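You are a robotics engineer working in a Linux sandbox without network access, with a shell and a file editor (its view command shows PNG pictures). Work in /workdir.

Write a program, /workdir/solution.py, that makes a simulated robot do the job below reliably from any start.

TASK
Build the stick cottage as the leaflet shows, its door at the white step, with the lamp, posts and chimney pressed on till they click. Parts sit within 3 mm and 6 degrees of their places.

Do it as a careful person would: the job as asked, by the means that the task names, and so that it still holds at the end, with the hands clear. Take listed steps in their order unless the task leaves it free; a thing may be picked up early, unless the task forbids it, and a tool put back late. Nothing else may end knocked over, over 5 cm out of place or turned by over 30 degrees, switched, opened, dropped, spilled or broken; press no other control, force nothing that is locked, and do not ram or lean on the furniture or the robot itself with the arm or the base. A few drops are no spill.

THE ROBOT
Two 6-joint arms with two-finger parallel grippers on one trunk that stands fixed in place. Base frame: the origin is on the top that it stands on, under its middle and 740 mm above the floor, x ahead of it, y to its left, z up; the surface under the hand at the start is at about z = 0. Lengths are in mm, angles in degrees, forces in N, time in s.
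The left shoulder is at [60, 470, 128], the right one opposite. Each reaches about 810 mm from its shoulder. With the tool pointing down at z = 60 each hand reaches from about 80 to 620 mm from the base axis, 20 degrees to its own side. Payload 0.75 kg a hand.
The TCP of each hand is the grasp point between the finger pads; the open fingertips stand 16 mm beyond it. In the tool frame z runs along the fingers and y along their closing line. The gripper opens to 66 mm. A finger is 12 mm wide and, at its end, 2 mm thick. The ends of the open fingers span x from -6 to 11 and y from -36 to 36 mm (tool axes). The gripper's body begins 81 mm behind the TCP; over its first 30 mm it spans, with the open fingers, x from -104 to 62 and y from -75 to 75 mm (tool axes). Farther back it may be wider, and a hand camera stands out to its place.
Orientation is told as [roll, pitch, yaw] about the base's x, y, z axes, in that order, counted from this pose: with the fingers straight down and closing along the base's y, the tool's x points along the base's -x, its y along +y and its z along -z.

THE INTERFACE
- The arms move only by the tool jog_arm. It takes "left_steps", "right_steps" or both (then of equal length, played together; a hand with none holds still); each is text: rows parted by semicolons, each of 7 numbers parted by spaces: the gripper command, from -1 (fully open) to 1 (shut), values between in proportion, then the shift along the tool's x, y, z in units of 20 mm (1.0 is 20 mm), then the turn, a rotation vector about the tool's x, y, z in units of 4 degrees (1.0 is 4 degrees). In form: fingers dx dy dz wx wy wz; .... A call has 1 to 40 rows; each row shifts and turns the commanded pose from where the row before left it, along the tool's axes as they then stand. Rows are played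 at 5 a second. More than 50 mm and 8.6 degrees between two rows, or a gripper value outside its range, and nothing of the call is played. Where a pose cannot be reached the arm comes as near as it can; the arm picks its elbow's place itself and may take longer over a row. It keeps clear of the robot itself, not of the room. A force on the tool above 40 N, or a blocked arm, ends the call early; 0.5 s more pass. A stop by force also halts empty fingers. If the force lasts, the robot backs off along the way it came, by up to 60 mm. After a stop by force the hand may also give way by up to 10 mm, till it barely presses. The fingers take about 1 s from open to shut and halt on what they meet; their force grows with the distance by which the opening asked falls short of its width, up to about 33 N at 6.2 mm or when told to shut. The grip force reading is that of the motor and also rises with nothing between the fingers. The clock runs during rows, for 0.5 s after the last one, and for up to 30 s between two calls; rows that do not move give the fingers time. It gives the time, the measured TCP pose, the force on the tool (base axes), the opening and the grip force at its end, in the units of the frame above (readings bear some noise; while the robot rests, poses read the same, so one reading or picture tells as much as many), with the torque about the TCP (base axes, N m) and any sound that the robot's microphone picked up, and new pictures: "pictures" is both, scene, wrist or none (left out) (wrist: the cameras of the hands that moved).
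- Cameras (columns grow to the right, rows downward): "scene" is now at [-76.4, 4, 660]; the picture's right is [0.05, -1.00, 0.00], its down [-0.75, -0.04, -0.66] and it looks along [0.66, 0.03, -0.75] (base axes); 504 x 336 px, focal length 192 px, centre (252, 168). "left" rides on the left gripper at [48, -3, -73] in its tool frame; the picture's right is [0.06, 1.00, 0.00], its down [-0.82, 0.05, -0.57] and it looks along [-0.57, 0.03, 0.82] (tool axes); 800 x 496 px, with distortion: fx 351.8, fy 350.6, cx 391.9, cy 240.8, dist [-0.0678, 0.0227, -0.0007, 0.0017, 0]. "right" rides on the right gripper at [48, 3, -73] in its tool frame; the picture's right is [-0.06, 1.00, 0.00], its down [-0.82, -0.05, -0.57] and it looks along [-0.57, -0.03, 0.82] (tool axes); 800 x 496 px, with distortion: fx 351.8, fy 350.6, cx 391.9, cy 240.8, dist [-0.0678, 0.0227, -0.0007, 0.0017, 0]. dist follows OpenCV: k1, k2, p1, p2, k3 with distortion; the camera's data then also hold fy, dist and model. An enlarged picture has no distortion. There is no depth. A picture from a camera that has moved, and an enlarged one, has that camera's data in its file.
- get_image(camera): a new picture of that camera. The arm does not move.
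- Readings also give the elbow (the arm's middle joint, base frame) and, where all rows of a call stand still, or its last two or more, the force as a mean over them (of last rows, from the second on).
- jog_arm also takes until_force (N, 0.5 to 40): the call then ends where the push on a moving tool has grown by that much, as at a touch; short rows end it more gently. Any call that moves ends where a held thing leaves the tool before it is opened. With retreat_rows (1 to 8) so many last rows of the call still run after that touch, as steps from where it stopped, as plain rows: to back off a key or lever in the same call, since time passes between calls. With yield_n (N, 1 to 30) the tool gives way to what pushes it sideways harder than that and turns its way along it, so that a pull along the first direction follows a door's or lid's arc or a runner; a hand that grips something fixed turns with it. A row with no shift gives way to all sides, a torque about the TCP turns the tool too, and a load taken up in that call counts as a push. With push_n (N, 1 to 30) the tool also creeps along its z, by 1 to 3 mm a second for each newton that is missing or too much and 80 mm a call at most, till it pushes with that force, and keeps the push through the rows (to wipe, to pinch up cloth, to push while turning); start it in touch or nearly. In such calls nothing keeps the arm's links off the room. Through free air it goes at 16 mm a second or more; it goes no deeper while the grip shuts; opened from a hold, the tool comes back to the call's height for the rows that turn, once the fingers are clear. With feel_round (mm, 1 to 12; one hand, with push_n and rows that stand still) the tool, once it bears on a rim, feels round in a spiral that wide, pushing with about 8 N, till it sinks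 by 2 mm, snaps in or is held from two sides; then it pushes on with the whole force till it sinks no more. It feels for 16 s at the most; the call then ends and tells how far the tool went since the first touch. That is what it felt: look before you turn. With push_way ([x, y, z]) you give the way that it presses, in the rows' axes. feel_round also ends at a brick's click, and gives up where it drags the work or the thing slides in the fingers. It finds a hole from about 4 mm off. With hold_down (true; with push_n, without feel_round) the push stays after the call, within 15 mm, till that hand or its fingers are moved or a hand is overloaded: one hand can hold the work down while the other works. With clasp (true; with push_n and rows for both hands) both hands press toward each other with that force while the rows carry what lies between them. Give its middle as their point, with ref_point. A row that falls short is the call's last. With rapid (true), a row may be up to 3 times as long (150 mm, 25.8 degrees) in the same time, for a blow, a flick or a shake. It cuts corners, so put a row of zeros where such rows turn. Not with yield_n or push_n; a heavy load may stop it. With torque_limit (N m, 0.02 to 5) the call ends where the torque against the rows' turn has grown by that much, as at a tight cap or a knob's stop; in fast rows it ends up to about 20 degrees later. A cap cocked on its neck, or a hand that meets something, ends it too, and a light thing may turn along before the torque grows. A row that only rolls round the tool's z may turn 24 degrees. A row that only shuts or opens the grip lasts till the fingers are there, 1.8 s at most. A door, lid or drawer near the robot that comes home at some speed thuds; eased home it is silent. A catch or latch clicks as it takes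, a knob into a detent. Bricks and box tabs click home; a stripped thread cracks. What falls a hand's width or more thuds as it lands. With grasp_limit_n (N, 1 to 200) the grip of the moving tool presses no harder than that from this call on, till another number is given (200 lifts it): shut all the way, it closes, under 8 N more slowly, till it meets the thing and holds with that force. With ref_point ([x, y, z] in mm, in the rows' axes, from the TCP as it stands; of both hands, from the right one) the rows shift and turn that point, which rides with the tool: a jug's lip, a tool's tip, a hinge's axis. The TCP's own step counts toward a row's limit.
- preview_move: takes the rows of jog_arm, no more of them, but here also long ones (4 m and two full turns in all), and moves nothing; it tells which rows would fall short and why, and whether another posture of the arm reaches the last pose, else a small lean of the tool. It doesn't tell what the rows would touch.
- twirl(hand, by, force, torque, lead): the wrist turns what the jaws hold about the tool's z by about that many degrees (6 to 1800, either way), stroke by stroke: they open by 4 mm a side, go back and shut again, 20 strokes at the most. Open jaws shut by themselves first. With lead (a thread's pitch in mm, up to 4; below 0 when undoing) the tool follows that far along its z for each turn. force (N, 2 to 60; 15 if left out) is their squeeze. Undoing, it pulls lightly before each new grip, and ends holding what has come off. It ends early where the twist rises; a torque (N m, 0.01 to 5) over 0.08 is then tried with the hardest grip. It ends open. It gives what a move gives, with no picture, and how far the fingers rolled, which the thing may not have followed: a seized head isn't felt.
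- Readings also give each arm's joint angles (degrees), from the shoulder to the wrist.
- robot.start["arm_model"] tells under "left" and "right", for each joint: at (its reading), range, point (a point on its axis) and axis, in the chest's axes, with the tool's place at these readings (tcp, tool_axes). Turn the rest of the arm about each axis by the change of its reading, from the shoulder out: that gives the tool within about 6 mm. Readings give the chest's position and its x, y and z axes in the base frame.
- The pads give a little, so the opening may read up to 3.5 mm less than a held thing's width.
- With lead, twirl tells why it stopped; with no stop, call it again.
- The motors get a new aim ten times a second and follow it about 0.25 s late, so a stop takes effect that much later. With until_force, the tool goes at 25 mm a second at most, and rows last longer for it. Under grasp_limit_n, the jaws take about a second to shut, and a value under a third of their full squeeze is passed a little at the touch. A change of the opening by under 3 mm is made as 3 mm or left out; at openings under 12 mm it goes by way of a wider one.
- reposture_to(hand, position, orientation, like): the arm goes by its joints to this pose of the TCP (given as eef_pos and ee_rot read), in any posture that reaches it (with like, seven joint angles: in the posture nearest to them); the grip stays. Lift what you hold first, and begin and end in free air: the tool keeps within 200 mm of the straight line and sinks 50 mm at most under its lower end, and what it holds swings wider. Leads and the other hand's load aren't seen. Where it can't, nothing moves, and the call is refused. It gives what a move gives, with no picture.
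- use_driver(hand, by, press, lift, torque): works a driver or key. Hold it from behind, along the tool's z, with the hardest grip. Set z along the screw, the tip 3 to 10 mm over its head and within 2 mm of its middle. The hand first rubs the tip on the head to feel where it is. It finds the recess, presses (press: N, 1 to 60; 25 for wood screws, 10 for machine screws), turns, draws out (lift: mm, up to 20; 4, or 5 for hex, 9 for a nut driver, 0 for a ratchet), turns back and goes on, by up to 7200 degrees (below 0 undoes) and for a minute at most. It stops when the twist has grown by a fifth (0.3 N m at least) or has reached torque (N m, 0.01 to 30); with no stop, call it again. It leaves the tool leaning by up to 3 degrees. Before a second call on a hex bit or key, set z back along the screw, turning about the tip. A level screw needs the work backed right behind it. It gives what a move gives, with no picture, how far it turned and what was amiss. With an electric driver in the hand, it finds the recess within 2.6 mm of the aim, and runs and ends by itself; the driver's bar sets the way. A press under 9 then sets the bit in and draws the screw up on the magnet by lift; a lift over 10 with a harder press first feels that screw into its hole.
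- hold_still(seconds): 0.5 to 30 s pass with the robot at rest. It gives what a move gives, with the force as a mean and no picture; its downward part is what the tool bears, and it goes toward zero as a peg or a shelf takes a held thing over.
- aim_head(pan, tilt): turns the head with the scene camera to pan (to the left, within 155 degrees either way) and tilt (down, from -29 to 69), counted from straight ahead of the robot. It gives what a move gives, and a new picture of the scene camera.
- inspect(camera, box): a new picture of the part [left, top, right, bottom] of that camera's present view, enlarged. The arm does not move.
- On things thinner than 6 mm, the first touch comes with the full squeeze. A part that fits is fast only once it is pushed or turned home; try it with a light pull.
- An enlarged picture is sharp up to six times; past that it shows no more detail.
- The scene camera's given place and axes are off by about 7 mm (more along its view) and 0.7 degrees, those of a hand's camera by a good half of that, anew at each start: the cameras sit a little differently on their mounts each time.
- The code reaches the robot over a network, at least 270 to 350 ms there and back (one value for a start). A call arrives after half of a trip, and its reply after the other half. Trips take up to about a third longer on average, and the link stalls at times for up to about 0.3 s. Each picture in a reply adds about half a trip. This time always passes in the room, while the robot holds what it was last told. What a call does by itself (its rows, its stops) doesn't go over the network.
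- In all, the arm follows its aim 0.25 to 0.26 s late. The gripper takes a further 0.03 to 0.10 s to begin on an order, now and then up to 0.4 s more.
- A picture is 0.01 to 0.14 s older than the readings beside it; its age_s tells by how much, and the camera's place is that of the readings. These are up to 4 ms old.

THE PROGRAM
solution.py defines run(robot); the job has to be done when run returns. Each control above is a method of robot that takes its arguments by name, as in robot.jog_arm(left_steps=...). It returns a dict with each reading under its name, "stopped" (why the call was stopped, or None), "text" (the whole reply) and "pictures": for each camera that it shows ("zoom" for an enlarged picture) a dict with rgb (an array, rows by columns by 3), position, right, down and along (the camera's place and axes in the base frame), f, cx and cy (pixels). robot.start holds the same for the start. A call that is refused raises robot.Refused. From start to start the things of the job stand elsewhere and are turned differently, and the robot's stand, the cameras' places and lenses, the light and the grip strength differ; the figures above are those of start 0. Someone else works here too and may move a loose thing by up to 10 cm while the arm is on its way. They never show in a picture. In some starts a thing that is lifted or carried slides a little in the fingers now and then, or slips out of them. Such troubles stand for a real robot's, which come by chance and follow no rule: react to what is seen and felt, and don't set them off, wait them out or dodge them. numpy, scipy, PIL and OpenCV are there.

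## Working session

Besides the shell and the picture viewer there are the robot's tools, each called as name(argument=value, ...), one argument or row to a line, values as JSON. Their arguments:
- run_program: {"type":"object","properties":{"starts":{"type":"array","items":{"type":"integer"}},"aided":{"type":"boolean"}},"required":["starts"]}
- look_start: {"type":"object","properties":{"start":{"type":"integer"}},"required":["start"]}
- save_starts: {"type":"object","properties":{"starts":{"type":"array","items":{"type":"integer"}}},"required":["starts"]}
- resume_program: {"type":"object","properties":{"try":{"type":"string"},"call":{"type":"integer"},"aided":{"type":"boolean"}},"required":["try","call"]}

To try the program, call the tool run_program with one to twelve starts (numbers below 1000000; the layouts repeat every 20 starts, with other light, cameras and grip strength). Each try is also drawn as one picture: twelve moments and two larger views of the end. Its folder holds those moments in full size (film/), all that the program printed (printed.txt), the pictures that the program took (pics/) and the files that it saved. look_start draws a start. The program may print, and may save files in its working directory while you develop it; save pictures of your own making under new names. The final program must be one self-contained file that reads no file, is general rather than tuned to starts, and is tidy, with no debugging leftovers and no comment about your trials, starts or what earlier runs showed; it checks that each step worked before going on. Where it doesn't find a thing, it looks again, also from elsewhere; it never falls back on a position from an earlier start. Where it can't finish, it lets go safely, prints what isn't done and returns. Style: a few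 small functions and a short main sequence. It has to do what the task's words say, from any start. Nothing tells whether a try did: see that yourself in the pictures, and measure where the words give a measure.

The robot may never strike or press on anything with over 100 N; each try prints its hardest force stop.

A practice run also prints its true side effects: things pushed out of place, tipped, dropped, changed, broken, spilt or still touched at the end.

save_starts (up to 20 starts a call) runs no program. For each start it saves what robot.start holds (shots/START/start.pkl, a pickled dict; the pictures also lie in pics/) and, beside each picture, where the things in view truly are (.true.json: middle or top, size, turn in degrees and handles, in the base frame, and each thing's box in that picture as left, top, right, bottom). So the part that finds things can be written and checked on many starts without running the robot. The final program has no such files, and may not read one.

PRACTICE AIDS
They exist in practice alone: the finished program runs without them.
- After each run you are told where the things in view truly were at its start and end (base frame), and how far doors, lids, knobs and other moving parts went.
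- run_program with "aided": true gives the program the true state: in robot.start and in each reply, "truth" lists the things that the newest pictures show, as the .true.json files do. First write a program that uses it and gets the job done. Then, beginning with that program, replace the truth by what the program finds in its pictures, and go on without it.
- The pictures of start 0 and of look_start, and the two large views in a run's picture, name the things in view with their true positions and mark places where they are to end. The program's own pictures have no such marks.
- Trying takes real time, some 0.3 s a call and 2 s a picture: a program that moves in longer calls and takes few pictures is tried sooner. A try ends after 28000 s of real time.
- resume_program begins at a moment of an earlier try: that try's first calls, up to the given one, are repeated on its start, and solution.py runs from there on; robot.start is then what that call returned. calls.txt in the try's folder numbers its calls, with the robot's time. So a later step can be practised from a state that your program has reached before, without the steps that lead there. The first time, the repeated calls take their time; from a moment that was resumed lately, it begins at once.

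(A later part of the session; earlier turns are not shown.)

```bash
cd /workdir && cat dev/p6_job.py
```

```text
# ---------------------------------------------------------------- the job

def plan(site, hand, part):
    """The most upright grasp with which the arm reaches the part and its place, and the place as it is then turned."""
    kind = part.kind
    for lean in range(0, 60, 5):
        found = []
        for grasp in (kind.grasp(yaw, lean) for yaw in kind.yaws):
            start = part.pose @ grasp
            if hand.elbow_at(at(z=55) @ start) < 35 or site.gap(moved(start, gripper(kind.width + 20).points), hand, part) < 4:
                continue
            for place in (part.place @ at(yaw=turn) for turn in kind.turns):
                end = part.base.pose @ place @ grasp
                elbow = hand.elbow_at(at(z=kind.depth + 16) @ end)
                if elbow >= 40 and site.gap(moved(end, gripper(kind.width + 12).points), hand, part) > 1:
                    found.append((norm(step(start, end)[3:]) / 90 + end[0, 0] + start[0, 0] / 2 - elbow / 30, grasp, place))
        if found:
            print('=====', part.name, 'lean', lean, 't', hand.reply['time'])  #dbg
            return min(found, key=lambda each: each[0])[1:]
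    raise Trouble("the arm reaches it with no grasp")


def check_grip(hand, part):
    if not max(part.kind.width - 4, 0.6) < hand.width < part.kind.width + 2:
        raise Setback("it is not in the fingers")


def descend(hand, goal, height):
    """Settles at this height over the goal, and goes straight down to it."""
    for _ in range(4):
        hand.come_in(at(z=height) @ goal, (0, 0, -1))
        miss = apart(hand.pose, goal)
        if norm(miss[:2]) < 1.2:
            break
    hand.go(at(z=miss[2]) @ hand.pose, pace=6)


def take(site, hand, part):
    """Picks the part up and notes how it sits in the fingers."""
    part.grasp, part.place = plan(site, hand, part)
    hand.grip(part.kind.width + 20)
    height = part.shape.corners[:, 2].max() - part.grasp[2, 3] + 10
    site.travel(hand, at(z=height + 10) @ part.pose @ part.grasp)
    site.spot(hand, part, 3)
    descend(hand, part.pose @ part.grasp, height)
    site.spot(hand, part, 1)
    print('  at grasp', step(part.pose @ part.grasp, hand.pose))  #dbg
    hand.grip(0)
    check_grip(hand, part)
    part.home = part.pose
    part.pose = fit(part.shape, part.pose, [1.5, 1.5, 0.3, 1, 1, 1.5], [hand.look()], site.around(part))[0]
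    hand.load, part.held = part, inv(hand.pose) @ part.pose
    print('  held', step(inv(part.grasp), part.held), 'w', hand.width)  #dbg
    hand.go(at(z=20) @ hand.pose, pace=6)


def release(hand):
    """Opens the fingers a little and draws them back."""
    hand.grip(hand.load.kind.width + 12)
    hand.load = None
    hand.go(hand.pose @ at(z=-45), pace=8)


def measure(site, hand, part, hanging=True):
    """Looks where the part's base is, and how the part has slid and turned between the flat pads."""
    check_grip(hand, part)
    part.pose = hand.pose @ part.held
    views = site.views(hand, moved(part.pose, [0, 0, 10]))
    site.track(part.base, views)
    pads = at(z=-part.kind.reach)
    slid = step(pads, part.held @ part.grasp @ pads) * [1, 0.5, 1, 0, 1, 0]
    expected = hand.pose @ pads @ twist(slid) @ inv(part.grasp @ pads)
    play, drops = (2, (0, 4, 8, 12, -4)) if hanging else (0.2, (0,))
    fits = [fit(part.shape, expected @ at(z=-drop), [play, 0.5, play, 0.6, 3, 0.6], views, site.around(part), part.grasp @ pads)
            for drop in drops]
    part.pose, share = best((pose, share - norm(step(expected, pose)) / 300) for pose, share in fits)
    print('     held change', step(hand.pose @ part.held, part.pose), round(share, 2), len(fits))  #dbg
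    keep(part.name, views, [(part.shape, part.pose), (part.base.shape, part.base.pose)], site.around(part))  #dbg
    collect('measure' if hanging else 'in', site, part, views)  #dbg
    if share < 0.35:
        raise Setback("it is not made out in the fingers")
    part.held = inv(hand.pose) @ part.pose


def off_by(hand, part):
    """How far the held part is from its place, by the arm's readings."""
    return apart(part.goal, hand.pose @ part.held)


def way_in(part):
    """The poses through which a part goes into the mouth of its seat. A wall goes in corner by corner."""
    top = part.goal @ at(z=part.kind.depth)
    if part.shape is not WALL:
        return [top @ at(z=4), top @ at(z=-5)]
    side = 1 if part.held[0, 0] > 0 else -1
    tilted = [top @ twist([side * x, 0, z, 0, side * 5, 0]) @ at(-side * 40.5) for x, z in ((39, 4), (41.2, -8))]
    return [*tilted, top @ at(z=-12)]


def line_up(site, hand, part):
    """Brings the part just over its seat, till the cameras find it there."""
    def miss():
        return apart(hand.pose @ part.held, way_in(part)[0])

    measure(site, hand, part)
    print('   by sight  ', miss())  #dbg
    way = apart(*way_in(part)[:2])[:3]
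    change = miss()
    for attempt in range(16):
        hand.come_in(shifted(hand.pose @ part.held, change) @ inv(part.held), way / norm(way))
        limit = np.array([1, 1, 3, 1.3, 1.3, 1.3]) * (0.6 + 0.03 * attempt) * (1 if part.shape in (WALL, ROOF) else 1.4)
        print('   by reading', miss())  #dbg
        if (abs(miss()) < limit).all():
            measure(site, hand, part)
            print('   by sight  ', miss())  #dbg
            if (abs(miss()) < limit).all():
                return
        change = miss() * np.where(abs(miss()) > limit, np.where(abs(miss()) > 2 * limit, 1, 0.75), [0.5, 0.5, 0.5, 0, 0, 0])
    raise Setback("the hand does not settle over its seat")


def enter(hand, part):
    """Lowers the lined-up part into the mouth of its seat, and slides it lightly about while it hangs on the edge."""
    first, *rest = way_in(part)
    off = at(z=first[2, 3] - part.pose[2, 3]) @ part.pose @ inv(first)
    hand.go(*[off @ pose @ inv(part.held) for pose in rest], pace=2.5)
    print('  in', off_by(hand, part))  #dbg
    for i in range(1, 8):
        height = off_by(hand, part)[2]
        if height < part.kind.caught - 0.5:
            return
        aside = 0.3 * np.sqrt(i) * np.array([np.cos(2.4 * i), np.sin(2.4 * i)])
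        hand.go(part.goal @ at(*aside, height - 1.3) @ inv(part.held), pace=1)
        print('  STIRRED', off_by(hand, part))  #dbg


def is_caught(site, hand, part):
    """Whether the cameras find the part in the mouth of its seat; a wall has to be in both grooves."""
    measure(site, hand, part, hanging=False)
    print('  in by sight', off_by(hand, part))  #dbg
    if part.shape is WALL:
        ends = moved(inv(part.goal) @ part.pose, [(-40.5, 0, 0), (40.5, 0, 0)])
        print('  ends', ends.ravel())  #dbg
        return abs(ends[:, 1]).max() < 2.2 and ends[:, 2].max() < part.kind.depth - 4
    return off_by(hand, part)[2] < part.kind.caught


def centre_roof(site, hand, part):
    """Draws the roof by its chimney to the middle of its play. At the end of it, a hard press would lever posts out."""
    roof = part.base
    views = site.views(hand, roof.pose[:3, 3])
    site.track(site.plot, views)
    site.track(roof, views)  #dbg
    print('  ROOF OFF', step(roof.goal, roof.pose)[[0, 1, 5]], 'chimney', apart(roof.goal @ part.place, hand.pose @ part.held))  #dbg
    hand.nudge(part.held, roof.goal @ part.place)
    roof.pose = roof.goal
    views = site.views(hand, roof.pose[:3, 3]); site.track(site.plot, views); site.track(roof, views)  #dbg
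    print('  ROOF NOW', step(roof.goal, roof.pose)[[0, 1, 5]], 'chimney', apart(roof.goal @ part.place, hand.pose @ part.held), 'plot', six(site.plot.pose)[[0, 1, 5]])  #dbg
    roof.pose = roof.goal  #dbg


def send_home(site, hand, part, clicks):
    """Takes the part from the mouth of its seat to the bottom, pressing harder till so many clicks hold."""
    if part.shape is WALL:
        hand.go(part.goal @ at(z=1) @ inv(part.held), pace=5)
    print('  down', off_by(hand, part))  #dbg
    for force in (5, 15, 18, 21, 24, 27, 27) * part.kind.clicks:
        if site.clicks < clicks and norm(off_by(hand, part)[:3]) < 12:
            if force > 5 and part.base is not site.plot:
                centre_roof(site, hand, part)
            hand.press(force, part.held[:3, 3])
            print('  press', force, off_by(hand, part))  #dbg


def put(site, hand, part):
    """Carries the held part to its place, seats it and lets go. One that clicks has to be heard."""
    site.travel(hand, at(z=12) @ way_in(part)[0] @ inv(part.held))
    snaps, clicks = hand.snaps, site.clicks + 1
    for _ in range(8):
        line_up(site, hand, part)
        enter(hand, part)
        if part.kind.clicks and hand.snaps > snaps or is_caught(site, hand, part):
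            send_home(site, hand, part, clicks)
        if hand.snaps > snaps if part.kind.clicks else off_by(hand, part)[2] < min(part.kind.caught, 7):
            part.pose = part.goal
            return release(hand)
        print('  AGAIN')  #dbg
        hand.go(at(z=part.kind.depth + 16 - off_by(hand, part)[2]) @ hand.pose, pace=4)
    raise Trouble("it does not go into its seat")


def confirm(site, hand, part):
    """Whether the part, now let go, sits at its place."""
    views = site.views(hand, moved(part.pose, [0, 0, 30]))
    site.track(part.base, views)
    pose, share = fit(part.shape, part.goal, [1.5, 1.5, 2, 1.5, 1.5, 2], views, site.around(part))
    miss = step(part.goal, pose)
    print('  FINAL', part.name, miss, round(share, 2))  #dbg
    keep(part.name + ' final', views, [(part.shape, pose), (part.base.shape, part.base.pose)], site.around(part))  #dbg
    collect('final', site, part, views)  #dbg
    if part.name == 'chimney':  #dbg
        v = site.views(hand, part.base.pose[:3, 3]); site.track(site.plot, v); site.track(part.base, v)  #dbg
        print('  ROOF END', step(part.base.goal, part.base.pose)[[0, 1, 5]], 'plot', six(site.plot.pose)[[0, 1, 5]], 'leans', hand.pose[:2, 2])  #dbg
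    if part.kind.clicks or share > 0.4 and norm(miss[:3]) < 3.5 and norm(miss[3:]) < 5:
        part.pose = part.goal
        return True
    if share < 0.4:
        raise Setback("it is not seen at its place")
    part.pose = pose
    return False


def recover(site, hand, part):
    """After a setback: looks where the other loose parts stand by now. Then looks for the part's base if the part
    is still held, and else for the part."""
    try:
        check_grip(hand, part)
    except Setback:
        hand.load = None
        hand.grip(part.kind.width + 20)
    site.stand_by(hand)
    for other in site.todo:
        if other is not part and other.shape not in (POST, WALL):
            with suppress(Trouble):
                site.find(site.hands[other.hand], other)
    site.stand_by(hand.other)
    if not hand.load:
        return site.find(hand, part)
    site.stand_by(hand)
    try:
        site.track(part.base, site.views(hand, part.base.pose[:3, 3]))
    except Setback:
        site.find(hand, site.plot)


def build_in(site, part):
    hand = site.hands[part.hand]
    site.stand_by(hand.other)
    for _ in range(5):
        try:
            if not hand.load:
                take(site, hand, part)
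            put(site, hand, part)
            if confirm(site, hand, part):
                return site.add(part)
        except Setback as setback:
            print(f"Setback with the {part.name}: {setback}. Looking again.")
            recover(site, hand, part)
    raise Trouble("it could not be put in place")


def clear_away(site, hand):
    """Sets what the hand still holds down where it came from, and parks the hand."""
    if hand.load:
        goal = hand.load.home @ inv(hand.load.held)
        site.travel(hand, at(z=30) @ goal)
        descend(hand, goal, 18)
        release(hand)
    site.stand_by(hand)


def run(robot):
    site = Site(robot)
    wanted = sum(part.kind.clicks for part in site.todo)
    try:
        site.survey()
        while site.todo:
            build_in(site, site.todo[0])
    except (Trouble, robot.Refused) as trouble:
        print(f"Stopped at the {site.todo[0].name}: {trouble}. Not built in:", ", ".join(part.name for part in site.todo))
    if not site.todo and site.clicks < wanted:
        print(f"All parts are at their places, but only {site.clicks} of the {wanted} clicks were heard to hold.")
    for hand in site.hands.values():
        with suppress(Trouble, robot.Refused):
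            clear_away(site, hand)
    print('CLICKS', site.clicks, 't', hand.reply['time']); save_moves(site)  #dbg
```

```bash
cd /workdir && cat dev/p3_vision.py; cat dev/hooks.py
```

```text
# ---------------------------------------------------------------- vision

class View:
    """A picture with its lens; pose is the camera's place in the board's frame once that is known."""

    def __init__(self, picture, pose=None):
        self.rgb = np.asarray(picture["rgb"], np.float32)
        self.focal = picture["f"]
        self.lens = np.array([[self.focal, 0, picture["cx"]],
                              [0, picture.get("fy", self.focal), picture["cy"]], [0, 0, 1]], float)
        self.dist = np.array(picture.get("dist", np.zeros(5)), float)
        axes = np.array([picture["right"], picture["down"], picture["along"]]).T
        self.read = frame(Rotation.from_matrix(axes).as_matrix(), picture["position"])
        self.pose = self.read if pose is None else pose
        red, _, blue = cv2.split(cv2.GaussianBlur(self.rgb, (0, 0), 1.5))
        blueness = np.where(red < 200, np.log((blue + 8) / (red + 8)), -1)
        self.warmth = np.percentile(blueness, 98.5) - blueness
        self.blue = self.warmth < 0.15
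        soft = cv2.GaussianBlur(np.sqrt(self.rgb + 10), (0, 0), 0.8)
        self.slopes = [cv2.Scharr(soft, -1, *axis) / 32 for axis in ((1, 0), (0, 1))]

    def pixels(self, points):
        """Where points of the board's frame show; those out of view lie far off the picture."""
        p = moved(inv(self.pose), points)
        x, y = np.clip(p[:, :2] / np.maximum(p[:, 2:], 1e-3), -1.6, 1.6).T
        k1, k2, p1, p2, k3 = self.dist
        r = x * x + y * y
        gain = 1 + r * (k1 + r * (k2 + r * k3))
        bent = np.c_[x * gain + 2 * p1 * x * y + p2 * (r + 2 * x * x), y * gain + p1 * (r + 2 * y * y) + 2 * p2 * x * y]
        return bent * np.diag(self.lens)[:2] + self.lens[:2, 2]

    def rays(self, pixels):
        """Lines of sight in the camera's axes."""
        flat = cv2.undistortPointsIter(np.asarray(pixels, float).reshape(-1, 1, 2), self.lens, self.dist,
                                       None, None, (cv2.TERM_CRITERIA_COUNT, 12, 0)).reshape(-1, 2)
        return np.c_[flat, np.ones(len(flat))]

    def on_level(self, pixels, z):
        """The points at height z that show at these pixels."""
        ways = self.rays(pixels) @ self.pose[:3, :3].T
        return self.pose[:3, 3] + ways * (z - self.pose[2, 3]) / np.minimum(ways[:, 2:], -1e-3)

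    def samples(self, spacing):
        """Points at the board's height that show at evenly spread pixels, and how far their colour is from its blue."""
        rows, columns = np.mgrid[:self.rgb.shape[0]:spacing, :self.rgb.shape[1]:spacing].reshape(2, -1)
        return self.on_level(np.c_[columns, rows], BOARD_TOP), self.warmth[rows, columns]

    def inside(self, pixels, border=4):
        return ((pixels > border) & (pixels < np.array(self.rgb.shape[1::-1]) - 1 - border)).all(1)


def grid_pieces(view):
    """Pieces of the printed grid: rays to their points, the piece of each point, and the board axis
    that it runs along."""
    width = 1.4
    x = np.arange(-6, 7)
    bell = np.exp(-x * x / 2 / width ** 2) / (width * np.sqrt(2 * np.pi))
    kernels = [bell, bell * x / width ** 2, bell * (x * x - bell @ (x * x)) / width ** 4]
    grey = np.log(view.rgb.mean(2) + 10)
    gx, gy, xx, yy, xy = [cv2.sepFilter2D(grey, -1, kernels[i], kernels[j])
                          for i, j in ((1, 0), (0, 1), (2, 0), (0, 2), (1, 1))]
    unevenness = np.hypot((xx - yy) / 2, xy)
    ridge = np.maximum(unevenness - (xx + yy) / 2, 1e-9)
    angle = np.arctan2(2 * xy, xx - yy) / 2
    offset = (gy * np.cos(angle) - gx * np.sin(angle)) / ridge
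    board = cv2.erode(view.blue.astype(np.uint8), np.ones((7, 7)), borderValue=0) > 0
    if board.sum() < 3000:
        return None
    line = board & (abs(offset) < 0.55) & (ridge > 0.4 * np.percentile(ridge[board], 95)) & (unevenness > 0.35 * ridge)
    rows, columns = np.nonzero(line)
    tangent = np.c_[np.cos(angle[line]), np.sin(angle[line])]
    pixels = np.c_[columns, rows] + tangent[:, ::-1] * [-1, 1] * offset[line][:, None]
    rays = view.rays(pixels)
    normals = np.cross(rays, view.rays(pixels + tangent)) @ view.pose[:3, :3].T
    along = (abs(normals[:, 1]) < abs(normals[:, 0])).astype(int)
    piece = np.zeros(len(rays), int)
    for axis in (0, 1):
        spots = rows[along == axis], columns[along == axis]
        mask = np.zeros(line.shape, np.uint8)
        mask[spots] = 1
        piece[along == axis] = 2 * cv2.connectedComponents(cv2.dilate(mask, np.ones((2, 2))))[1][spots] + axis
    long = np.bincount(piece)[piece] >= 10
    return (rays[long], np.unique(piece[long], return_inverse=True)[1], along[long]) if long.sum() > 200 else None


def lock_on_grid(pose, rays, piece, along):
    """A rough camera pose, up to whole cells: its turn from the lines' directions, its height from their
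    spacing and its place from their phase."""
    pose = pose.copy()
    moments = np.zeros((piece.max() + 1, 3, 3))
    np.add.at(moments, piece, rays[:, :, None] * rays[:, None, :])
    spread, axes = np.linalg.eigh(moments)
    ways = np.eye(3)[along[np.unique(piece, return_index=True)[1]]]
    trust = np.minimum(spread[:, 1] / np.percentile(spread[:, 1], 80), 1)
    for scale in (0.2, 0.15, 0.1, 0.07, 0.05, 0.03, 0.03, 0.02, 0.02):
        normals = axes[:, :, 0] @ pose[:3, :3].T
        miss, slope = (normals * ways).sum(1), np.cross(normals, ways)
        weighted = slope.T * trust / (1 + (miss / scale) ** 2) ** 2
        turn = np.linalg.solve(weighted @ slope + 1e-3 * np.eye(3), -weighted @ miss)
        pose[:3, :3] = Rotation.from_rotvec(turn).as_matrix() @ pose[:3, :3]
    some = slice(None, None, len(rays) // 500 + 1)
    heights = (pose[2, 3] - BOARD_TOP) * np.linspace(0.85, 1.15, 61)
    found = []
    for tilt in np.mgrid[-3:4, -2:3].reshape(2, -1).T * 0.8:
        tilted = shifted(pose, np.r_[0, 0, 0, tilt, 0])
        sights = rays[some] @ tilted[:3, :3].T
        spots = (sights * np.eye(3)[1 - along[some]]).sum(1) / -sights[:, 2]
        waves = np.exp(2j * np.pi / GRID_PITCH * heights[:, None] * spots) @ np.eye(2)[1 - along[some]]
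        peak = abs(waves).sum(1).argmax()
        tilted[2, 3] = BOARD_TOP + heights[peak]
        tilted[:2, 3] += wrapped(GRID_PHASE - np.angle(waves[peak]) / 2 / np.pi * GRID_PITCH - pose[:2, 3])
        found.append((tilted, abs(waves[peak]).sum()))
    return best(found)[0]


def wrapped(length):
    return (length + GRID_PITCH / 2) % GRID_PITCH - GRID_PITCH / 2


def settle_on_grid(pose, rays, along, focal):
    """The camera pose near this one that puts the points on the grid, the share of them that it does, and
    its covariance (mm and degrees, in the board's axes)."""
    across = np.eye(3)[1 - along]
    for scale in (5, 4, 3, 2, 1.5, 1, 1, 0.7, 0.7, 0.7):
        sights = rays @ pose[:3, :3].T
        depth = (BOARD_TOP - pose[2, 3]) / sights[:, 2]
        spots = sights * depth[:, None]
        slope = across - np.outer((sights * across).sum(1) / sights[:, 2], [0, 0, 1])
        in_pixels = focal / depth / norm(slope, axis=1)
        miss = wrapped(((spots + pose[:3, 3]) * across).sum(1) - GRID_PHASE[1 - along]) * in_pixels
        slope = np.c_[slope, np.radians(np.cross(spots, slope))] * in_pixels[:, None]
        weighted = slope.T / (1 + (miss / scale) ** 2) ** 2
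        spread = inv(weighted @ slope + 1e-3 * np.eye(6))
        pose = shifted(pose, -spread @ weighted @ miss)
    share = min(np.mean(abs(miss[along == axis]) < 1) if (along == axis).sum() > 40 else 0 for axis in (0, 1))
    return pose, share, 10 * spread


def cover(eye, spots, things, margin=0):
    """Which lines of sight these things, grown by margin, stand in."""
    return np.any([shape.hides(pose, eye, spots, margin) for shape, pose in things], axis=0)


def right_cell(view, things):
    """The shift by whole cells after which the blue in the picture lies where the board should be bare."""
    spots, warmth = view.samples(14)

    def wrongly_blue(shift):
        bare = spots[warmth < 0.15] + shift
        return np.sum((abs(bare[:, :2]) > BOARD_HALF).any(1) | cover(view.pose[:3, 3] + shift, bare, things)) + norm(shift) / 5

    return min((np.array([i, j, 0]) * GRID_PITCH for i in range(-2, 3) for j in range(-2, 3)), key=wrongly_blue)


def locate(view, things=None):
    """Corrects the camera's pose by the grid and gives its covariance, or None if the grid isn't made out.
    With things to go by, the pose may be some cells off beforehand."""
    pieces = grid_pieces(view)
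    if pieces is None:
        return None
    rays, _, along = pieces
    pose, share, spread = settle_on_grid(view.pose, rays, along, view.focal)
    if things or share < 0.8:
        pose, share, spread = settle_on_grid(lock_on_grid(view.pose, *pieces), rays, along, view.focal)
    view.share = share  #dbg
    if share < 0.8 or norm(step(view.pose, pose)[3:]) > 12:
        return None
    view.pose = pose
    if things:
        view.pose = at(*right_cell(view, things)) @ pose
    return spread


def enlarge(robot, camera, view, centre, radius):
    """An enlarged picture of the surroundings of a point, from the camera that took this view."""
    half = radius * view.focal / norm(centre - view.pose[:3, 3])
    size = np.array(view.rgb.shape[1::-1])
    half = np.minimum(half * size / size[1], size / 2)
    middle = np.clip(view.pixels([centre])[0], half, size - half)
    box = [int(edge) for edge in (*(middle - half), *(middle + half))]
    return View(robot.inspect(camera=camera, box=box)["pictures"]["zoom"], view.pose)


def edge_marks(view, shape, pose, pivot, others, reach):
    """For each visible edge point: how it moves across its edge (pixels per mm and degree about the pivot),
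    and the offsets and strengths of the picture's edges that lie within reach (mm) of it."""
    points, eye = moved(pose, shape.points), view.pose[:3, 3]
    pixels = view.pixels(points)
    tangent = view.pixels(moved(pose, shape.points + shape.tangents)) - pixels
    scale = view.focal / norm(points - eye, axis=1)
    seen = view.inside(pixels) & (norm(tangent, axis=1) > 0.12 * scale) & ~shape.hides(pose, eye, points)
    for other, place in others:
        seen &= ~other.hides(place, eye, points)
    if not seen.any():
        return np.zeros((0, 6)), np.zeros((0, 6)), np.zeros((0, 6))
    points, pixels, tangent = points[seen], pixels[seen], tangent[seen] / norm(tangent[seen], axis=1)[:, None]
    normal = tangent[:, ::-1] * [-1, 1]
    slope = np.array([((view.pixels(moved(pivot @ twist(0.1 * unit) @ inv(pivot), points)) - pixels) * normal).sum(1) / 0.1
                      for unit in np.eye(6)]).T
    span = int(np.clip(reach * scale[seen].mean(), 5, 40))
    path = (pixels[:, None] + np.arange(-span, span + 1)[:, None] * normal[:, None]).astype(np.float32)
    gx, gy = [cv2.remap(s, path[..., 0], path[..., 1], cv2.INTER_LINEAR) for s in view.slopes]
    across, lengthwise = [norm(gx * d[:, :1, None] + gy * d[:, 1:, None], axis=2) for d in (normal, tangent)]
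    before, here, after = across[:, :-2], across[:, 1:-1], across[:, 2:]
    strength = np.maximum(here - 1.5 * lengthwise[:, 1:-1] - 0.05, 0) * ((here > before) & (here >= after))
    offset = np.arange(1 - span, span) + (before - after) / np.minimum(2 * (before - 2 * here + after), -1e-6)
    strongest = np.argsort(-strength, axis=1)[:, :6]
    strength = np.take_along_axis(strength, strongest, 1)
    return slope, np.take_along_axis(offset, strongest, 1).clip(-span, span), strength / (strength + 0.4)


def fit(shape, pose, doubt, views, others=(), pivot=np.eye(4)):
    """Fits the shape's edges to the views. doubt is how far it may lie from pose (mm and degrees, along the
    axes of pivot, a frame on the shape). Gives the pose, and the share of its edges that were found there."""
    doubt, change, share = np.array(doubt, float), np.zeros(6), 0
    first = pose
    for tries, widths in ((80, (5, 3.5, 2.5, 1.8, 1.3, 1, 1)), (1, (1.5, 1, 0.8, 0.8)), (1, (1, 0.7, 0.7))):
        reach = 2 + (tries > 1) * 2 * (doubt[:3].max() + doubt[3:].max() / 2)
        marks = [edge_marks(view, shape, pose, pose @ pivot, others, reach) for view in views]
        slope, offset, strength = map(np.vstack, zip(*marks))
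        if len(slope) < 12:
            return first, 0
        trials = np.random.default_rng(0).normal(size=(tries, 6)) * doubt * np.linspace(0, 1.3, tries)[:, None]
        for width in widths:
            match = strength * np.exp(-0.5 * ((offset - (trials @ slope.T)[..., None]) / width) ** 2)
            total = match.sum(2) + 0.08
            weighted = slope.T * (match.sum(2) / total)[:, None] * 0.3 / width ** 2
            pull = ((match * offset).sum(2) / total) @ slope * 0.3 / width ** 2 - change / doubt ** 2
            trials = np.linalg.solve(weighted @ slope + np.diag(doubt ** -2), pull[..., None])[..., 0]
        winner = (0.3 * np.log(total).sum(1) - 0.5 * (((trials + change) / doubt) ** 2).sum(1)).argmax()
        change, share = change + trials[winner], np.mean(total[winner] > 0.2)
        pose = pose @ pivot @ twist(trials[winner]) @ inv(pivot)
    return pose, share


def best(fits):
    """Of poses with their scores, the pair that scores highest."""
    return max(fits, key=lambda each: each[1], default=(None, 0))


def evidence(view, others, spacing):
    """Spots on the board with 1 where something that is none of the others hides it, and -1 where it is bare."""
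    spots, warmth = view.samples(spacing)
    unknown = (abs(spots[:, :2]) < BOARD_HALF - 4).all(1) & ~cover(view.pose[:3, 3], spots, others, 2.5)
    return spots, np.where(warmth < 0.15, -1, unknown & (warmth > 0.42))


def misfit(view, shape, pose, others):
    """The share of the picture around the shape that doesn't go with its outline."""
    spots, sign = evidence(view, others, 5)
    inner, outer, near = [shape.hides(pose, view.pose[:3, 3], spots, margin) for margin in (-1.5, 1.5, 8)]
    return np.sum(inner & (sign < 0) | near & ~outer & (sign > 0)) / max(np.sum(near & (sign != 0)), 1)


def search(view, shape, poses, others):
    """Slides the shape's outline in each of the poses over what the others don't account for. Gives the poses
    shifted to where they cover most of it and leave least of it around them."""
    spacing = 2
    size = -(-np.array(view.rgb.shape[:2]) // spacing)
    spots, sign = evidence(view, others, spacing)
    sign, found = sign.reshape(size), []
    for pose in poses:
        for _ in range(2):
            outline, near = [shape.hides(pose, view.pose[:3, 3], spots, margin)[::-1].reshape(size) * 1.0 for margin in (0, 6)]
            match = fftconvolve(sign, outline) - fftconvolve(sign.clip(0), near - outline)
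            shift = (np.unravel_index(match.argmax(), match.shape) - size + 1)[::-1] * spacing
            middle = moved(pose, shape.corners.mean(0))
            pose = at(*view.on_level(view.pixels([middle]) + shift, middle[2])[0] - middle) @ pose
        found.append((pose, match.max()))
    return [pose for pose, score in found if score > max(0.85 * best(found)[1], 10)]


# ---------------------------------------------------------------- dev hooks
import pickle
np.set_printoptions(precision=2, suppress=True, linewidth=200)
LOG = []
def overlay(view,items,others=(),scale=1,crop=None,size=None):
    I=cv2.resize(view.rgb.astype(np.uint8),None,fx=scale,fy=scale,interpolation=cv2.INTER_CUBIC); allp=[]
    for (shape,pose),col in zip(items,[(0,255,0),(255,0,255),(0,255,255),(255,255,0)]*6):
        P=moved(pose,shape.points); eye=view.pose[:3,3]; ok=~shape.hides(pose,eye,P)
        for o,pl in others: ok&=~o.hides(pl,eye,P)
        px=view.pixels(P); ok&=view.inside(px); allp.append(px[ok])
        for u in px[ok]: cv2.circle(I,tuple(int(round(x)) for x in ((u+.5)*scale-.5)*16),int(14*max(1,scale/2.5)),col,-1,cv2.LINE_AA,4)
    if crop and len(allp[0]):
        lo,hi=allp[0].min(0),allp[0].max(0); c=(lo+hi)/2*scale; r=max(hi-lo)*scale/2+crop*scale
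        I=cv2.getRectSubPix(I,(int(2*r),int(2*r)),tuple(float(x) for x in c))
    if size: I=cv2.resize(I,(size,int(size*I.shape[0]/I.shape[1])),interpolation=cv2.INTER_AREA)
    return I
def snap(name,I): cv2.imwrite(name+'.png',I[...,::-1])
def six(p): return step(np.eye(4),p)
def state(tag,h):
    r=h.reply; extra=[l for l in r['text'].split('\n') if not l.startswith(('left_','right_','time','chest','head')) and 'joints allow' not in l]
    print(f"{tag} t={r['time']} {six(h.pose)[:3]} rot {six(h.pose@inv(DOWN))[3:]} F {r[h.name+'_contact_force']} w {h.width} g {r[h.name+'_grasp_force']} elbow {h.angles[2]:.0f}",r['stopped'] or '',' | '.join(extra)[:300])
VERBOSE = False
COUNT = [0]
def keep(name, views, items, others=()):
    COUNT[0] += 1
    I = [overlay(v, items, others) for v in views]
    I = [cv2.resize(i, (int(i.shape[1] * 496 / i.shape[0]), 496)) for i in I]
    cv2.imwrite(f'k{COUNT[0]:03d}_{name.replace(" ", "_")}.jpg', np.hstack(I)[..., ::-1], [1, 88])
def dump(name, view, pose, others):
    COUNT[0] += 1
    d = {**view.__dict__, 'slopes': None, 'blue': None, 'rgb': view.rgb.astype(np.uint8)}
    pickle.dump((name, d, pose, [(s.solids, p) for s, p in others]), open(f'd{COUNT[0]:03d}_{name.replace(" ", "_")}.pkl', 'wb'))
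def truth(site, keys):
    T = site.robot.get_image(camera='scene').get('truth', [])
    print('  truth', [(t['name'], t['centre'], t['yaw'], t['tilt']) for t in T if any(k in t['name'] for k in keys)])
def pack(view):
    return {**{k: view.__dict__[k] for k in ('focal', 'lens', 'dist', 'pose')}, 'rgb': cv2.imencode('.jpg', view.rgb.astype(np.uint8), [1, 96])[1]}
SETS = []
def collect(tag, site, part, views):
    SETS.append(dict(tag=tag, name=part.name, views=[pack(v) for v in views], pose=part.pose, base=part.base.name, plot=site.plot.pose,
                     parts=[(p.name, p.pose) for p in site.parts], built=list(site.built), hands=[(h.name, round(h.width), h.pose) for h in site.hands.values()], grasp=part.grasp, hand=part.hand))
    if tag == 'final': pickle.dump(SETS, open('sets.pkl', 'wb'))
def unpack(d):
    pic = dict(rgb=cv2.imdecode(d['rgb'], 1), f=d['focal'], fy=d['lens'][1, 1], cx=d['lens'][0, 2], cy=d['lens'][1, 2], dist=d['dist'], right=[1, 0, 0], down=[0, 1, 0], along=[0, 0, 1], position=[0, 0, 0])
    return View(pic, d['pose'])
def save_state(site, tag):
    t = site.robot.hold_still(seconds=0.5)['time']
    print('  STATE', tag, t)
    pickle.dump(dict(time=t, parts={p.name: (p.pose, p.place, p.grasp, p.held) for p in site.parts}, built=list(site.built), scene=pack(site.scene),
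                     hands={n: {k: getattr(h, k) for k in ('errors', 'doubt', 'eye', 'base', 'heading', 'opening', 'snaps', 'pops', 'chain', 'name', 'sightings')} | {'chain': h.chain.__dict__} for n, h in site.hands.items()}),
                open(f'state_{tag.replace(" ", "_")}.pkl', 'wb'))
def load_state(robot, d):
    site = Site.__new__(Site); site.robot, site.parts, site.built = robot, kit(), []
    site.plot, *site.todo = site.parts
    for p in site.parts:
        if p.name in d['parts']: p.pose, p.place, p.grasp, p.held = d['parts'][p.name]
    for name, place in d['built']:
        p = next(p for p in site.todo if p.name == name); p.place = place; site.add(p)
    site.scene, site.hands, reply = unpack(d['scene']), {}, robot.hold_still(seconds=0.5)
    for n, v in d['hands'].items():
        h = site.hands[n] = Hand.__new__(Hand); h.sightings = []; h.__dict__.update(v); h.robot = robot; h.landmarks = site.things
        h.chain = Chain.__new__(Chain); h.chain.__dict__.update(v['chain']); h.note(reply); h.load = None
        if len(h.errors) == 9: h.errors = np.r_[h.errors, np.zeros(9)]; h.doubt = np.diag(FIRST_DOUBT / 3) ** 2
        h.aim = h.angles + h.slack * h.heading
    site.hands['left'].other, site.hands['right'].other = site.hands['right'], site.hands['left']
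    if site.todo and site.todo[0].held is not None: site.hands[site.todo[0].hand].load = site.todo[0]; site.todo[0].home = site.todo[0].pose
    for h in site.hands.values(): h.look()
    return site
def torques(h):
    slope = np.degrees(h.chain.forward(h.angles)[1])
    force, torque = h.reply[h.name + "_contact_force"], h.reply[h.name + "_torque"]
    torque = torque - np.cross(h.read[:3, :3] @ TIP[:3, 3] / 1000, force)
    return force @ slope[:3] / 1000 + torque @ slope[3:]
MOVES = []
_plain_play = Hand.play
def _logged_play(self, steps):
    _plain_play(self, steps)
    import sys
    f, names = sys._getframe(1), []
    while f and len(names) < 7: names.append(f.f_code.co_name); f = f.f_back
    MOVES.append((self.name, np.array(steps), self.angles, self.read, self.reply['stopped'], self.load.name if self.load else None, names, self.heading))
Hand.play = _logged_play
def save_moves(site):
    pickle.dump(dict(moves=MOVES, chains={n: h.chain.__dict__ for n, h in site.hands.items()}), open('moves.pkl', 'wb'))
    pickle.dump(SETS, open('sets.pkl', 'wb'))
```

```bash
cd /workdir && for d in runs/069_start6001 runs/069_start6004; do echo "## $d"; sed -n '/===== door wall/,/===== roof/p' $d/printed.txt | cut -c1-200; done; echo; for d in runs/0[4-6]*; do n=$(grep -a -c "pop" $d/printed.txt 2>/dev/null); [ "$n" != 0 ] && echo "$d $n $(grep -a '=====\|pop' $d/printed.txt | grep -a -B1 pop | grep -a ===== | cut -c7-30 | tr '\n' ',')"; done
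```

```text
## runs/069_start6001
===== door wall lean 15 t 594.0
  seen [-0.35  0.15  0.11 -0.01 -0.   -0.1 ] 1.0 0.0
  seen [ 0.3   0.03 -0.16  0.14  0.22  0.15] 0.93 0.0
  at grasp [ 0.03  0.35 -0.41 -0.02 -0.59 -0.5 ]
  held [ 0.17 -0.25  0.64 -0.18  0.37 -0.11] w 2.8
     plot plot [-1.01  2.06 -0.16] 1 0.76
     held change [ 0.42  0.38  0.38  0.37 -0.32  0.2 ] 0.82 5
   by sight   [ 1.06  0.67 -8.27  0.14 -0.74 -0.5 ]
   by reading [-0.74  0.05  0.09  0.27  0.2   0.38]
   by reading [ 0.19 -0.17  1.29  0.18  0.21  0.16]
     plot plot [-1.02  2.1  -0.17] 1 0.75
     held change [-0.42  0.03 -0.27  0.04  0.09  0.04] 0.82 5
   by sight   [0.13 0.38 1.59 0.27 0.14 0.11]
      !! 640.0 None ['heard: pop'] w 2.8
  in [ 0.27 -0.38 59.31 -0.15 -0.06 -0.07]
     plot plot [-1.03  1.38  0.23] 1 0.77
     held change [ 0.25  0.14 -0.13  0.12 -0.17  0.07] 0.9 1
  in by sight [ 0.08  0.98 59.14  0.02  0.09 -0.4 ]
  ends [-39.52   0.2   59.12  41.48  -0.36  59.15]
      !! 647.0 None ['heard: snap'] w 2.8
  down [-0.77  0.44  0.2   0.03  0.3   0.01]
     plot plot [-1.01  1.64  0.09] 1 0.75
  FINAL door wall [ 0.15  0.3   0.04 -0.09 -0.02  0.03] 0.85
===== roof lean 20 t 651.2
## runs/069_start6004
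===== door wall lean 30 t 662.2
  seen [-0.63  0.27  0.08  0.07  0.01  0.01] 1.0 0.0
  seen [ 0.26 -0.17 -0.07 -0.02  0.06  0.04] 0.86 0.0
  at grasp [ 1.59  0.51  0.19 -0.26  0.15 -0.  ]
  held [ 1.1   0.27  1.74  0.22 -0.11 -0.21] w 2.9
     plot plot [2.63 0.05 0.89] 1 0.74
     held change [ 0.94 -0.42 -0.35 -0.37 -0.5  -0.1 ] 0.81 5
   by sight   [-1.06  1.86 -4.61  0.59  0.55  0.14]
   by reading [-0.84 -0.2  -1.53 -0.01 -0.02  0.21]
   by reading [ 1.37 -1.09 -0.9  -0.39 -0.08 -0.11]
   by reading [-0.43  1.12 -0.85 -0.1  -0.17  0.12]
   by reading [-0.73 -0.38 -0.57 -0.2  -0.09  0.17]
   by reading [ 0.08  0.73 -0.04 -0.1  -0.09  0.08]
   by reading [ 1.16 -0.1  -0.56 -0.21 -0.27  0.27]
   by reading [-1.65 -0.38 -0.78 -0.21 -0.18  0.22]
   by reading [ 0.48  0.52 -0.87 -0.2  -0.01  0.23]
     plot plot [2.7  0.07 0.87] 1 0.75
     held change [-0.19  0.14 -0.1   0.07  0.1   0.07] 0.84 5
   by sight   [ 0.83  0.66 -0.7  -0.08 -0.11  0.11]
   by reading [-0.27 -0.65 -0.3  -0.08 -0.19 -0.15]
     plot plot [2.68 0.08 0.88] 1 0.75
     held change [-0.04 -0.02 -0.06 -0.02  0.01 -0.01] 0.84 5
   by sight   [-0.32 -0.66 -0.23 -0.07 -0.18 -0.13]
      !! 752.2 None ['heard: pop'] w 2.9
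  in [-0.23  1.12 57.62  0.13  0.13  0.01]
     plot plot [ 2.48 -0.04  1.  ] 1 0.71
     held change [ 0.15 -0.13 -0.13  0.02 -0.07 -0.14] 0.89 1
  in by sight [ 0.18  1.47 57.5   0.18  0.14 -0.27]
  ends [-39.04  -0.01  57.37  41.96  -0.39  57.63]
      !! 759.0 None ['heard: snap'] w 2.9
  down [-0.57  0.9   0.19 -0.12  0.26 -0.04]
     plot plot [2.18 0.62 0.61] 1 0.73
  FINAL door wall [-0.07  0.14 -0.34 -0.02 -0.08  0.46] 0.88
===== roof lean 35 t 763.2

runs/040_start10 1 chimney lean 0 t 624.0,
runs/041_start2011 1 door wall lean 15 t 562.,
runs/042_start2012 1 
runs/050_start4006 1 plain wall lean 25 t 318,
runs/051_start4006 2 
runs/053_start4006 1 
runs/056_start2011 1 
runs/058_start2011 1 
runs/064_start84673 1 
runs/066_start84673 13 
runs/067_start84673 2 
runs/069_start6001 1 door wall lean 15 t 594.,
runs/069_start6004 1 door wall lean 30 t 662.,
```

```bash
cd /workdir && ls runs/069_start6001; ls runs | tail -50 | tr '\n' ' '; echo; grep -a -n "pop\|snap" runs/069_start6001/calls.txt | head; head -5 runs/069_start6001/calls.txt | cut -c1-300
```

```text
calls.txt
film
film.png
k001_lamp.jpg
k002_lamp.jpg
k003_lamp.jpg
k004_lamp_final.jpg
k005_back_right_post.jpg
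k006_back_right_post.jpg
k007_back_right_post.jpg
k008_back_right_post_final.jpg
k009_front_right_post.jpg
k010_front_right_post.jpg
k011_front_right_post.jpg
k012_front_right_post.jpg
k013_front_right_post_final.jpg
k014_back_left_post.jpg
k015_back_left_post.jpg
k016_back_left_post.jpg
k017_back_left_post_final.jpg
k018_front_left_post.jpg
k019_front_left_post.jpg
k020_front_left_post.jpg
k021_front_left_post.jpg
k022_front_left_post.jpg
k023_front_left_post_final.jpg
k024_plain_wall.jpg
k025_plain_wall.jpg
k026_plain_wall.jpg
k027_plain_wall_final.jpg
k028_left_window_wall.jpg
k029_left_window_wall.jpg
k030_left_window_wall.jpg
k031_left_window_wall.jpg
k032_left_window_wall_final.jpg
k033_right_window_wall.jpg
k034_right_window_wall.jpg
k035_right_window_wall.jpg
k036_right_window_wall_final.jpg
k037_door_wall.jpg
k038_door_wall.jpg
k039_door_wall.jpg
k040_door_wall_final.jpg
k041_roof.jpg
k042_roof.jpg
k043_roof.jpg
k044_roof_final.jpg
k045_chimney.jpg
k046_chimney.jpg
k047_chimney.jpg
k048_chimney_final.jpg
moves.pkl
pics
printed.txt
sets.pkl
solution.py
050_start4007 050_start4008 050_start4009 050_start4010 050_start4015 051_start4006 052_start4006 053_start4006 055_start2011 056_start2011 057_start2011 058_start2011 059_start10 059_start2 059_start7 060_start5011 060_start5012 060_start5013 060_start5014 060_start5016 060_start5017 061_start5000 061_start5001 061_start5002 061_start5003 061_start5004 061_start5018 061_start5019 062_start106119 062_start5005 062_start5006 062_start5007 062_start5008 062_start5009 062_start5010 062_start5015 062_start61231 062_start73452 062_start84673 062_start95894 063_start5009 063_start84673 064_start84673 066_start84673 067_start84673 068_start84673 069_start6001 069_start6004 069_start6010 069_start6013 
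1 3.8 s get_image
2 5.3 s get_image
3 11.6 s jog_arm
4 13.0 s jog_arm
5 13.4 s get_image
```

```bash
cd /workdir && ./lg 041_start2011 | grep -a "door\|roof\|chim" | cut -c1-400; ./lg 050_start4006 | grep -a "wall\|roof\|chim"| cut -c1-400; ./lg 040_start10 | tail -1 | cut -c1-400; echo; echo AGAIN stats; for d in runs/0[4-6]*; do [ -f $d/printed.txt ] && grep -a '=====\|AGAIN' $d/printed.txt | grep -a -B1 AGAIN | grep -a ===== | sed "s|^|$d |" | cut -c1-60; done; grep -a -l "===== door" runs/0[4-6]*/printed.txt | wc -l
```

```text
door wall lean 15 t 562.3: seen 0.86 0.0 seen 0.94 0.0 <4/2> !pop in [-1.3 -2.8 55.5] down [0.0 4. 3.9] FINAL [-0.1 -0.1 -0.3 -0.1 -0.0 -0.1] 0.89
roof lean 25 t 626.0: seen 0.93 0.0 seen 0.87 0.0 <11/3> in [-0.8 1.2 2.5] FINAL [-0.7 0.6 0.1 0.1 -0. -0.3] 0.81
chimney lean 15 t 716.2: seen 0.92 0.0 seen 0.9 0.0 <2/2> in [-0.5 0.6 8.3] | AGAIN <3/2> in [-0.7 -1.0 7.0] | AGAIN <2/2> in [-0.0 1.3 8.6] | AGAIN <2/2> in [0.3 0.9 8.2] | AGAIN <3/3> in [0.1 1.3 8.6] | AGAIN <3/2> in [-0.3 0.9 8.] | AGAIN | Stopped at the chimney: it does not go into its seat. Not built in: chimney | CLICKS 4 t 905.0
plain wall lean 25 t 318.9: seen 1.0 0.0 seen 0.98 0.0 <2/2> !pop in [0.9 -0.9 59.2] !snap down [-0.7 0.8 0.0] FINAL [-0.5 -0.2 -0.2 0.1 -0.1 -0.1] 0.95
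left window wall lean 5 t 376.3: seen 1.0 0.0 seen 1.0 0.0 <2/3> in [1.0 -0.4 59.5] down [0.2 0.3 0.6] FINAL [-0.2 0.2 0.3 -0.0 0.0 -0.0] 0.91
right window wall lean 0 t 446.6: seen 0.99 0.0 seen 1.0 0.0 <5/4> in [-1.3 -0.6 59.4] down [-0.1 0.3 0.3] FINAL [-0.1 -0.4 0.2 -0.2 0.0 -0.1] 0.96
door wall lean 0 t 524.9: seen 0.99 0.008 seen 0.99 0.0 <1/2> in [0.3 0.1 58.9] down [-0.5 0.2 0.3] FINAL [0.3 -0.1 0.1 -0.3 0.2 0.1] 0.95
roof lean 10 t 579.8: seen 0.93 0.0 seen 0.93 0.0 <5/3> in [-0.6 0.4 3.5] FINAL [-0.9 0.2 0.4 0.1 0.0 -0.3] 0.83
chimney lean 0 t 647.7: seen 0.93 0.0 seen 0.95 0.0 <3/2> in [-0.9 0.4 4.6] p5(0.2,-0.7,2.3) !snap p15 FINAL [-0.3 -0.0 0.8 -0.3 0.2 -0.3] 0.82 | CLICKS 6 t 729.0
chimney lean 0 t 624.0: seen 0.9 0.0 seen 0.9 0.0 <4/2> in [-0.5 0.4 4.7] p5 p15(-1.9,-3.4,2.1) !snap, pop p18(-2.5,-4.3,0.8) !snap p21(-2.9,-4.9,0.7) FINAL [-0.0 0.1 0.7 0.1 -0.1 0.8] 0.86 | CLICKS 6 t 702.4

AGAIN stats
runs/040_start11 ===== back right post lean 25 t 102.6
runs/040_start9 ===== chimney lean 15 t 764.6
runs/041_start2011 ===== chimney lean 15 t 716.2
runs/041_start2012 ===== chimney lean 25 t 676.7
runs/041_start2014 ===== chimney lean 10 t 735.9
runs/046_start2017 ===== door wall lean 10 t 565.0
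runs/046_start2019 ===== back left post lean 0 t 204.2
runs/048_start3013 ===== lamp lean 20 t 19.5
35
```

```bash
cd /workdir && cat > /tmp/v/wallstat.py <<'E'
import re,glob,numpy as np
rows=[]
for f in sorted(glob.glob('/workdir/runs/0[4-6]*/printed.txt')):
    t=open(f,errors='ignore').read()
    for sec in t.split('===== ')[1:]:
        if 'wall' not in sec[:20]: continue
        L=sec.split('\n')
        num=lambda l:[float(x) for x in re.findall(r'-?\d+\.\d*(?:e-?\d+)?',l)]
        for i,l in enumerate(L):
            if l.startswith('  ends'):
                e=num(l)
                plots=[num(x) for x in L[:i] if x.strip().startswith('plot plot')]
                if len(plots)<2: continue
                d=np.array(plots[-1][:3])-plots[-2][:3]
                pop=any('pop' in x for x in L[:i])
                sight=[num(x) for x in L[:i] if 'by sight  ' in x and 'in by' not in x]
                rows.append((f.split('/')[-2],sec[:10],e[0]+40.5,e[2],e[5],np.hypot(*d[:2]),d[2],pop))
                break
A=np.array([r[2:] for r in rows],float)
print(len(A))
print('along mean/sd',A[:,0].mean(),A[:,0].std())
print('plot shift percentiles',np.percentile(A[:,3],[10,25,50,75,90,99]))
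print('corner height diff',np.percentile(A[:,1]-A[:,2],[1,10,50,90,99]))
for r in rows:
    if r[-1] or r[5]>1.6: print(r)
for k in ('plain','left','right','door'):
    B=np.array([r[2:] for r in rows if r[1].startswith(k)],float)
    print(k,len(B),'along',np.percentile(B[:,0],[5,25,50,75,95]).round(2),'shift',np.percentile(B[:,3],[25,50,75,95]).round(2))
E
./py /tmp/v/wallstat.py
```

```text
140
along mean/sd 0.20757142857142885 0.5184329016077083
plot shift percentiles [0.08227816 0.20297059 0.39953685 0.72090077 1.13163356 1.55238999]
corner height diff [-1.7432 -0.791  -0.12    0.391   1.321 ]
('041_start2011', 'door wall ', -0.5300000000000011, 55.47, 55.08, np.float64(1.5220052562327102), np.float64(0.7999999999999998), True)
('050_start4006', 'plain wall', 0.8900000000000006, 59.53, 59.17, np.float64(0.5323532661682466), np.float64(0.03999999999999998), True)
('069_start6001', 'door wall ', 0.9799999999999969, 59.12, 59.15, np.float64(0.7200694410957879), np.float64(0.4), True)
('069_start6004', 'door wall ', 1.4600000000000009, 57.37, 57.63, np.float64(0.23323807579381217), np.float64(0.12), True)
plain 35 along [-0.25  0.22  0.53  0.67  0.88] shift [0.18 0.3  0.72 1.45]
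left 35 along [-0.52 -0.32  0.15  0.79  0.91] shift [0.15 0.33 0.6  1.08]
right 35 along [-0.66 -0.32  0.07  0.45  0.77] shift [0.14 0.38 0.51 0.94]
door 35 along [-0.79 -0.37  0.16  0.55  0.97] shift [0.34 0.66 0.94 1.53]
```

```bash
cd /workdir && ./ch runs/069_* runs/068_* | cut -c1-420
```

```text
## runs/069_start6001 1 pops
===== chimney lean 15 t 712.9| down [-0.35 -0.14 5. -0.25 -0.24 -0.01]| press 5 [-0.76 -0.62 1.4 -0.63 -0.02 0.05]
 ROOF OFF [-0.77 -0.12 -0.19] chimney [-1.37 -0.45 1.45 -0.61 -0.04 -0.12]| nudge [-1.37 -0.45 -0.12]| nudge [0.36 0.12 0.07]
 ROOF NOW [0. 0.1 0.51] chimney [0.35 -0. 2.56 -0.27 -0.54 0.1 ] plot [-0.67 1.62 -0. ]| press 15 [0.94 0.5 1.66 -0.27 -0.54 0.1 ]
 ROOF OFF [0.38 0.22 0.7 ] chimney [0.96 0.46 1.64 -0.27 -0.54 0.06]| nudge [0.96 0.46 0.06]| nudge [0.08 0.06 0.1 ]
 ROOF NOW [0.14 0.1 0.5 ] chimney [0.06 0.11 2.66 -0.25 -0.34 0.11] plot [-0.74 1.66 0.04]| !! 791.7 None ['heard: snap'] w 17.1| press 18 [-0.49 -0.39 0.54 -0.26 -0.24 0.35]| FINAL chimney [0.04 0.08 0.18 0.12 -0.19 0.04] 0.87
 ROOF END [-0.54 -0.75 0.14] plot [-0.79 1.58 0.03] leans [0.01 0.26]|CLICKS 6 t 807.5|
## runs/069_start6004 1 pops
Setback with the lamp: it is not where it was. Looking again.
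===== chimney lean 30 t 845.8| down [0.16 -0.26 2.7 -0.79 -0.45 -0.69]| press 5 [0.65 0.58 1.13 -0.59 -0.54 -0.85]
 ROOF OFF [-0.44 -0.32 0.02] chimney [-0.24 -0.19 1.18 -0.58 -0.55 -0.89]| nudge [-0.24 -0.19 -0.89]| nudge [-0.48 -1.41 0.18]| nudge [0.12 1.08 0.11]| nudge [0.45 0.79 0.07]
 ROOF NOW [0.07 -1.11 -0.44] chimney [-0.36 -1.27 1.23 -0.9 -0.95 0.01] plot [1.93 0.53 0.59]| !! 923.8 None ['heard: snap'] w 17.5| press 15 [-0.44 -1.19 -0.17 -0.9 -0.94 -0.09]| FINAL chimney [0.04 -0.06 0.04 0.22 -0.05 0.34] 0.88
 ROOF END [-0.44 -1.11 -0.36] plot [1.82 0.44 0.51] leans [0. 0.49]|CLICKS 6 t 941.4|
## runs/069_start6010 0 pops
===== chimney lean 0 t 729.0| down [-0.45 -0.23 5.64 -0.09 0.1 0.49]| press 5 [-1.14 -0.26 1.19 -0.57 0.52 0.5 ]
 ROOF OFF [-1.3 -1.37 -0.06] chimney [-1.97 -1.64 1.23 -0.56 0.52 0.26]| nudge [-1.97 -1.64 0.26]| nudge [0.76 0.49 -0.11]| nudge [-0.02 -0.55 -0.02]| nudge [-1.19 -1.2 -0.02]
 ROOF NOW [0.05 0.27 -0.06] chimney [0.09 0.63 1.5 0.12 -0.03 0.01] plot [-0.71 1.26 1.64]| press 15 [0.43 1.08 1.19 0.22 -0.14 0.02]
 ROOF OFF [0.39 0.93 0.28] chimney [0.42 1.19 1.2 0.23 -0.13 0.07]| nudge [0.42 1.19 0.07]| nudge [0.53 -0.1 0.06]| nudge [-0.21 -0.11 0.06]
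 ROOF NOW [0.49 -0. -0.05] chimney [-0.16 -0.18 1.59 0.02 -0.03 0.03] plot [-0.77 1.26 1.62]| !! 816.3 None ['heard: snap'] w 16.8| press 18 [-0.75 -0.42 0.22 -0.26 0.19 0.03]| FINAL chimney [-0.12 -0.04 0.29 -0.15 0.04 -0.24] 0.86
 ROOF END [-0.19 -0.42 -0.21] plot [-0.82 1.06 1.54] leans [0. 0.]|CLICKS 6 t 832.3|
## runs/069_start6013 0 pops
Setback with the roof: it is not where it was. Looking again.
===== chimney lean 25 t 815.4| down [-0.32 -0.55 4.16 -0.46 0.08 -0.03]| press 5 [0.16 -0.65 2.07 -0.46 0.08 -0.22]
 ROOF OFF [-0.66 -1.01 -0.03] chimney [-0.74 -1.56 2.09 -0.45 0.09 -0.32]| nudge [-0.74 -1.56 -0.32]| nudge [-0.22 -0.72 -0.04]| nudge [0.28 1.47 0.26]| nudge [-0.44 0.42 -0.12]
 ROOF NOW [-0.16 0.9 0.34] chimney [-0.37 0.35 1.53 0.13 -0.21 -0.13] plot [-3.89 4.36 -0.62]| press 15 [-0.46 -0.3 1.45 -0.17 -0.19 -0.04]
 ROOF OFF [-0.04 0.04 0.03] chimney [-0.36 -0.24 1.46 -0.18 -0.2 -0.01]| nudge [-0.36 -0.24 -0.01]| nudge [0.34 -0.19 -0.11]| nudge [0.27 0.46 -0.15]| nudge [-0.62 -0.35 0.15]
 ROOF NOW [-0.19 0.14 0.14] chimney [-0.56 -0.32 1.85 -0.17 -0.2 -0.03] plot [-3.96 4.23 -0.64]| !! 898.6 None ['heard: snap'] w 17.4| press 18 [-0.34 -0.55 0.66 -0.46 -0.01 -0.15]| FINAL chimney [0.07 0.06 0.42 -0. -0.59 0.05] 0.84
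 ROOF END [-0.43 -0.38 0.04] plot [-3.96 4.19 -0.65] leans [0.01 0.42]|CLICKS 6 t 913.8|
## runs/068_start84673 0 pops
```

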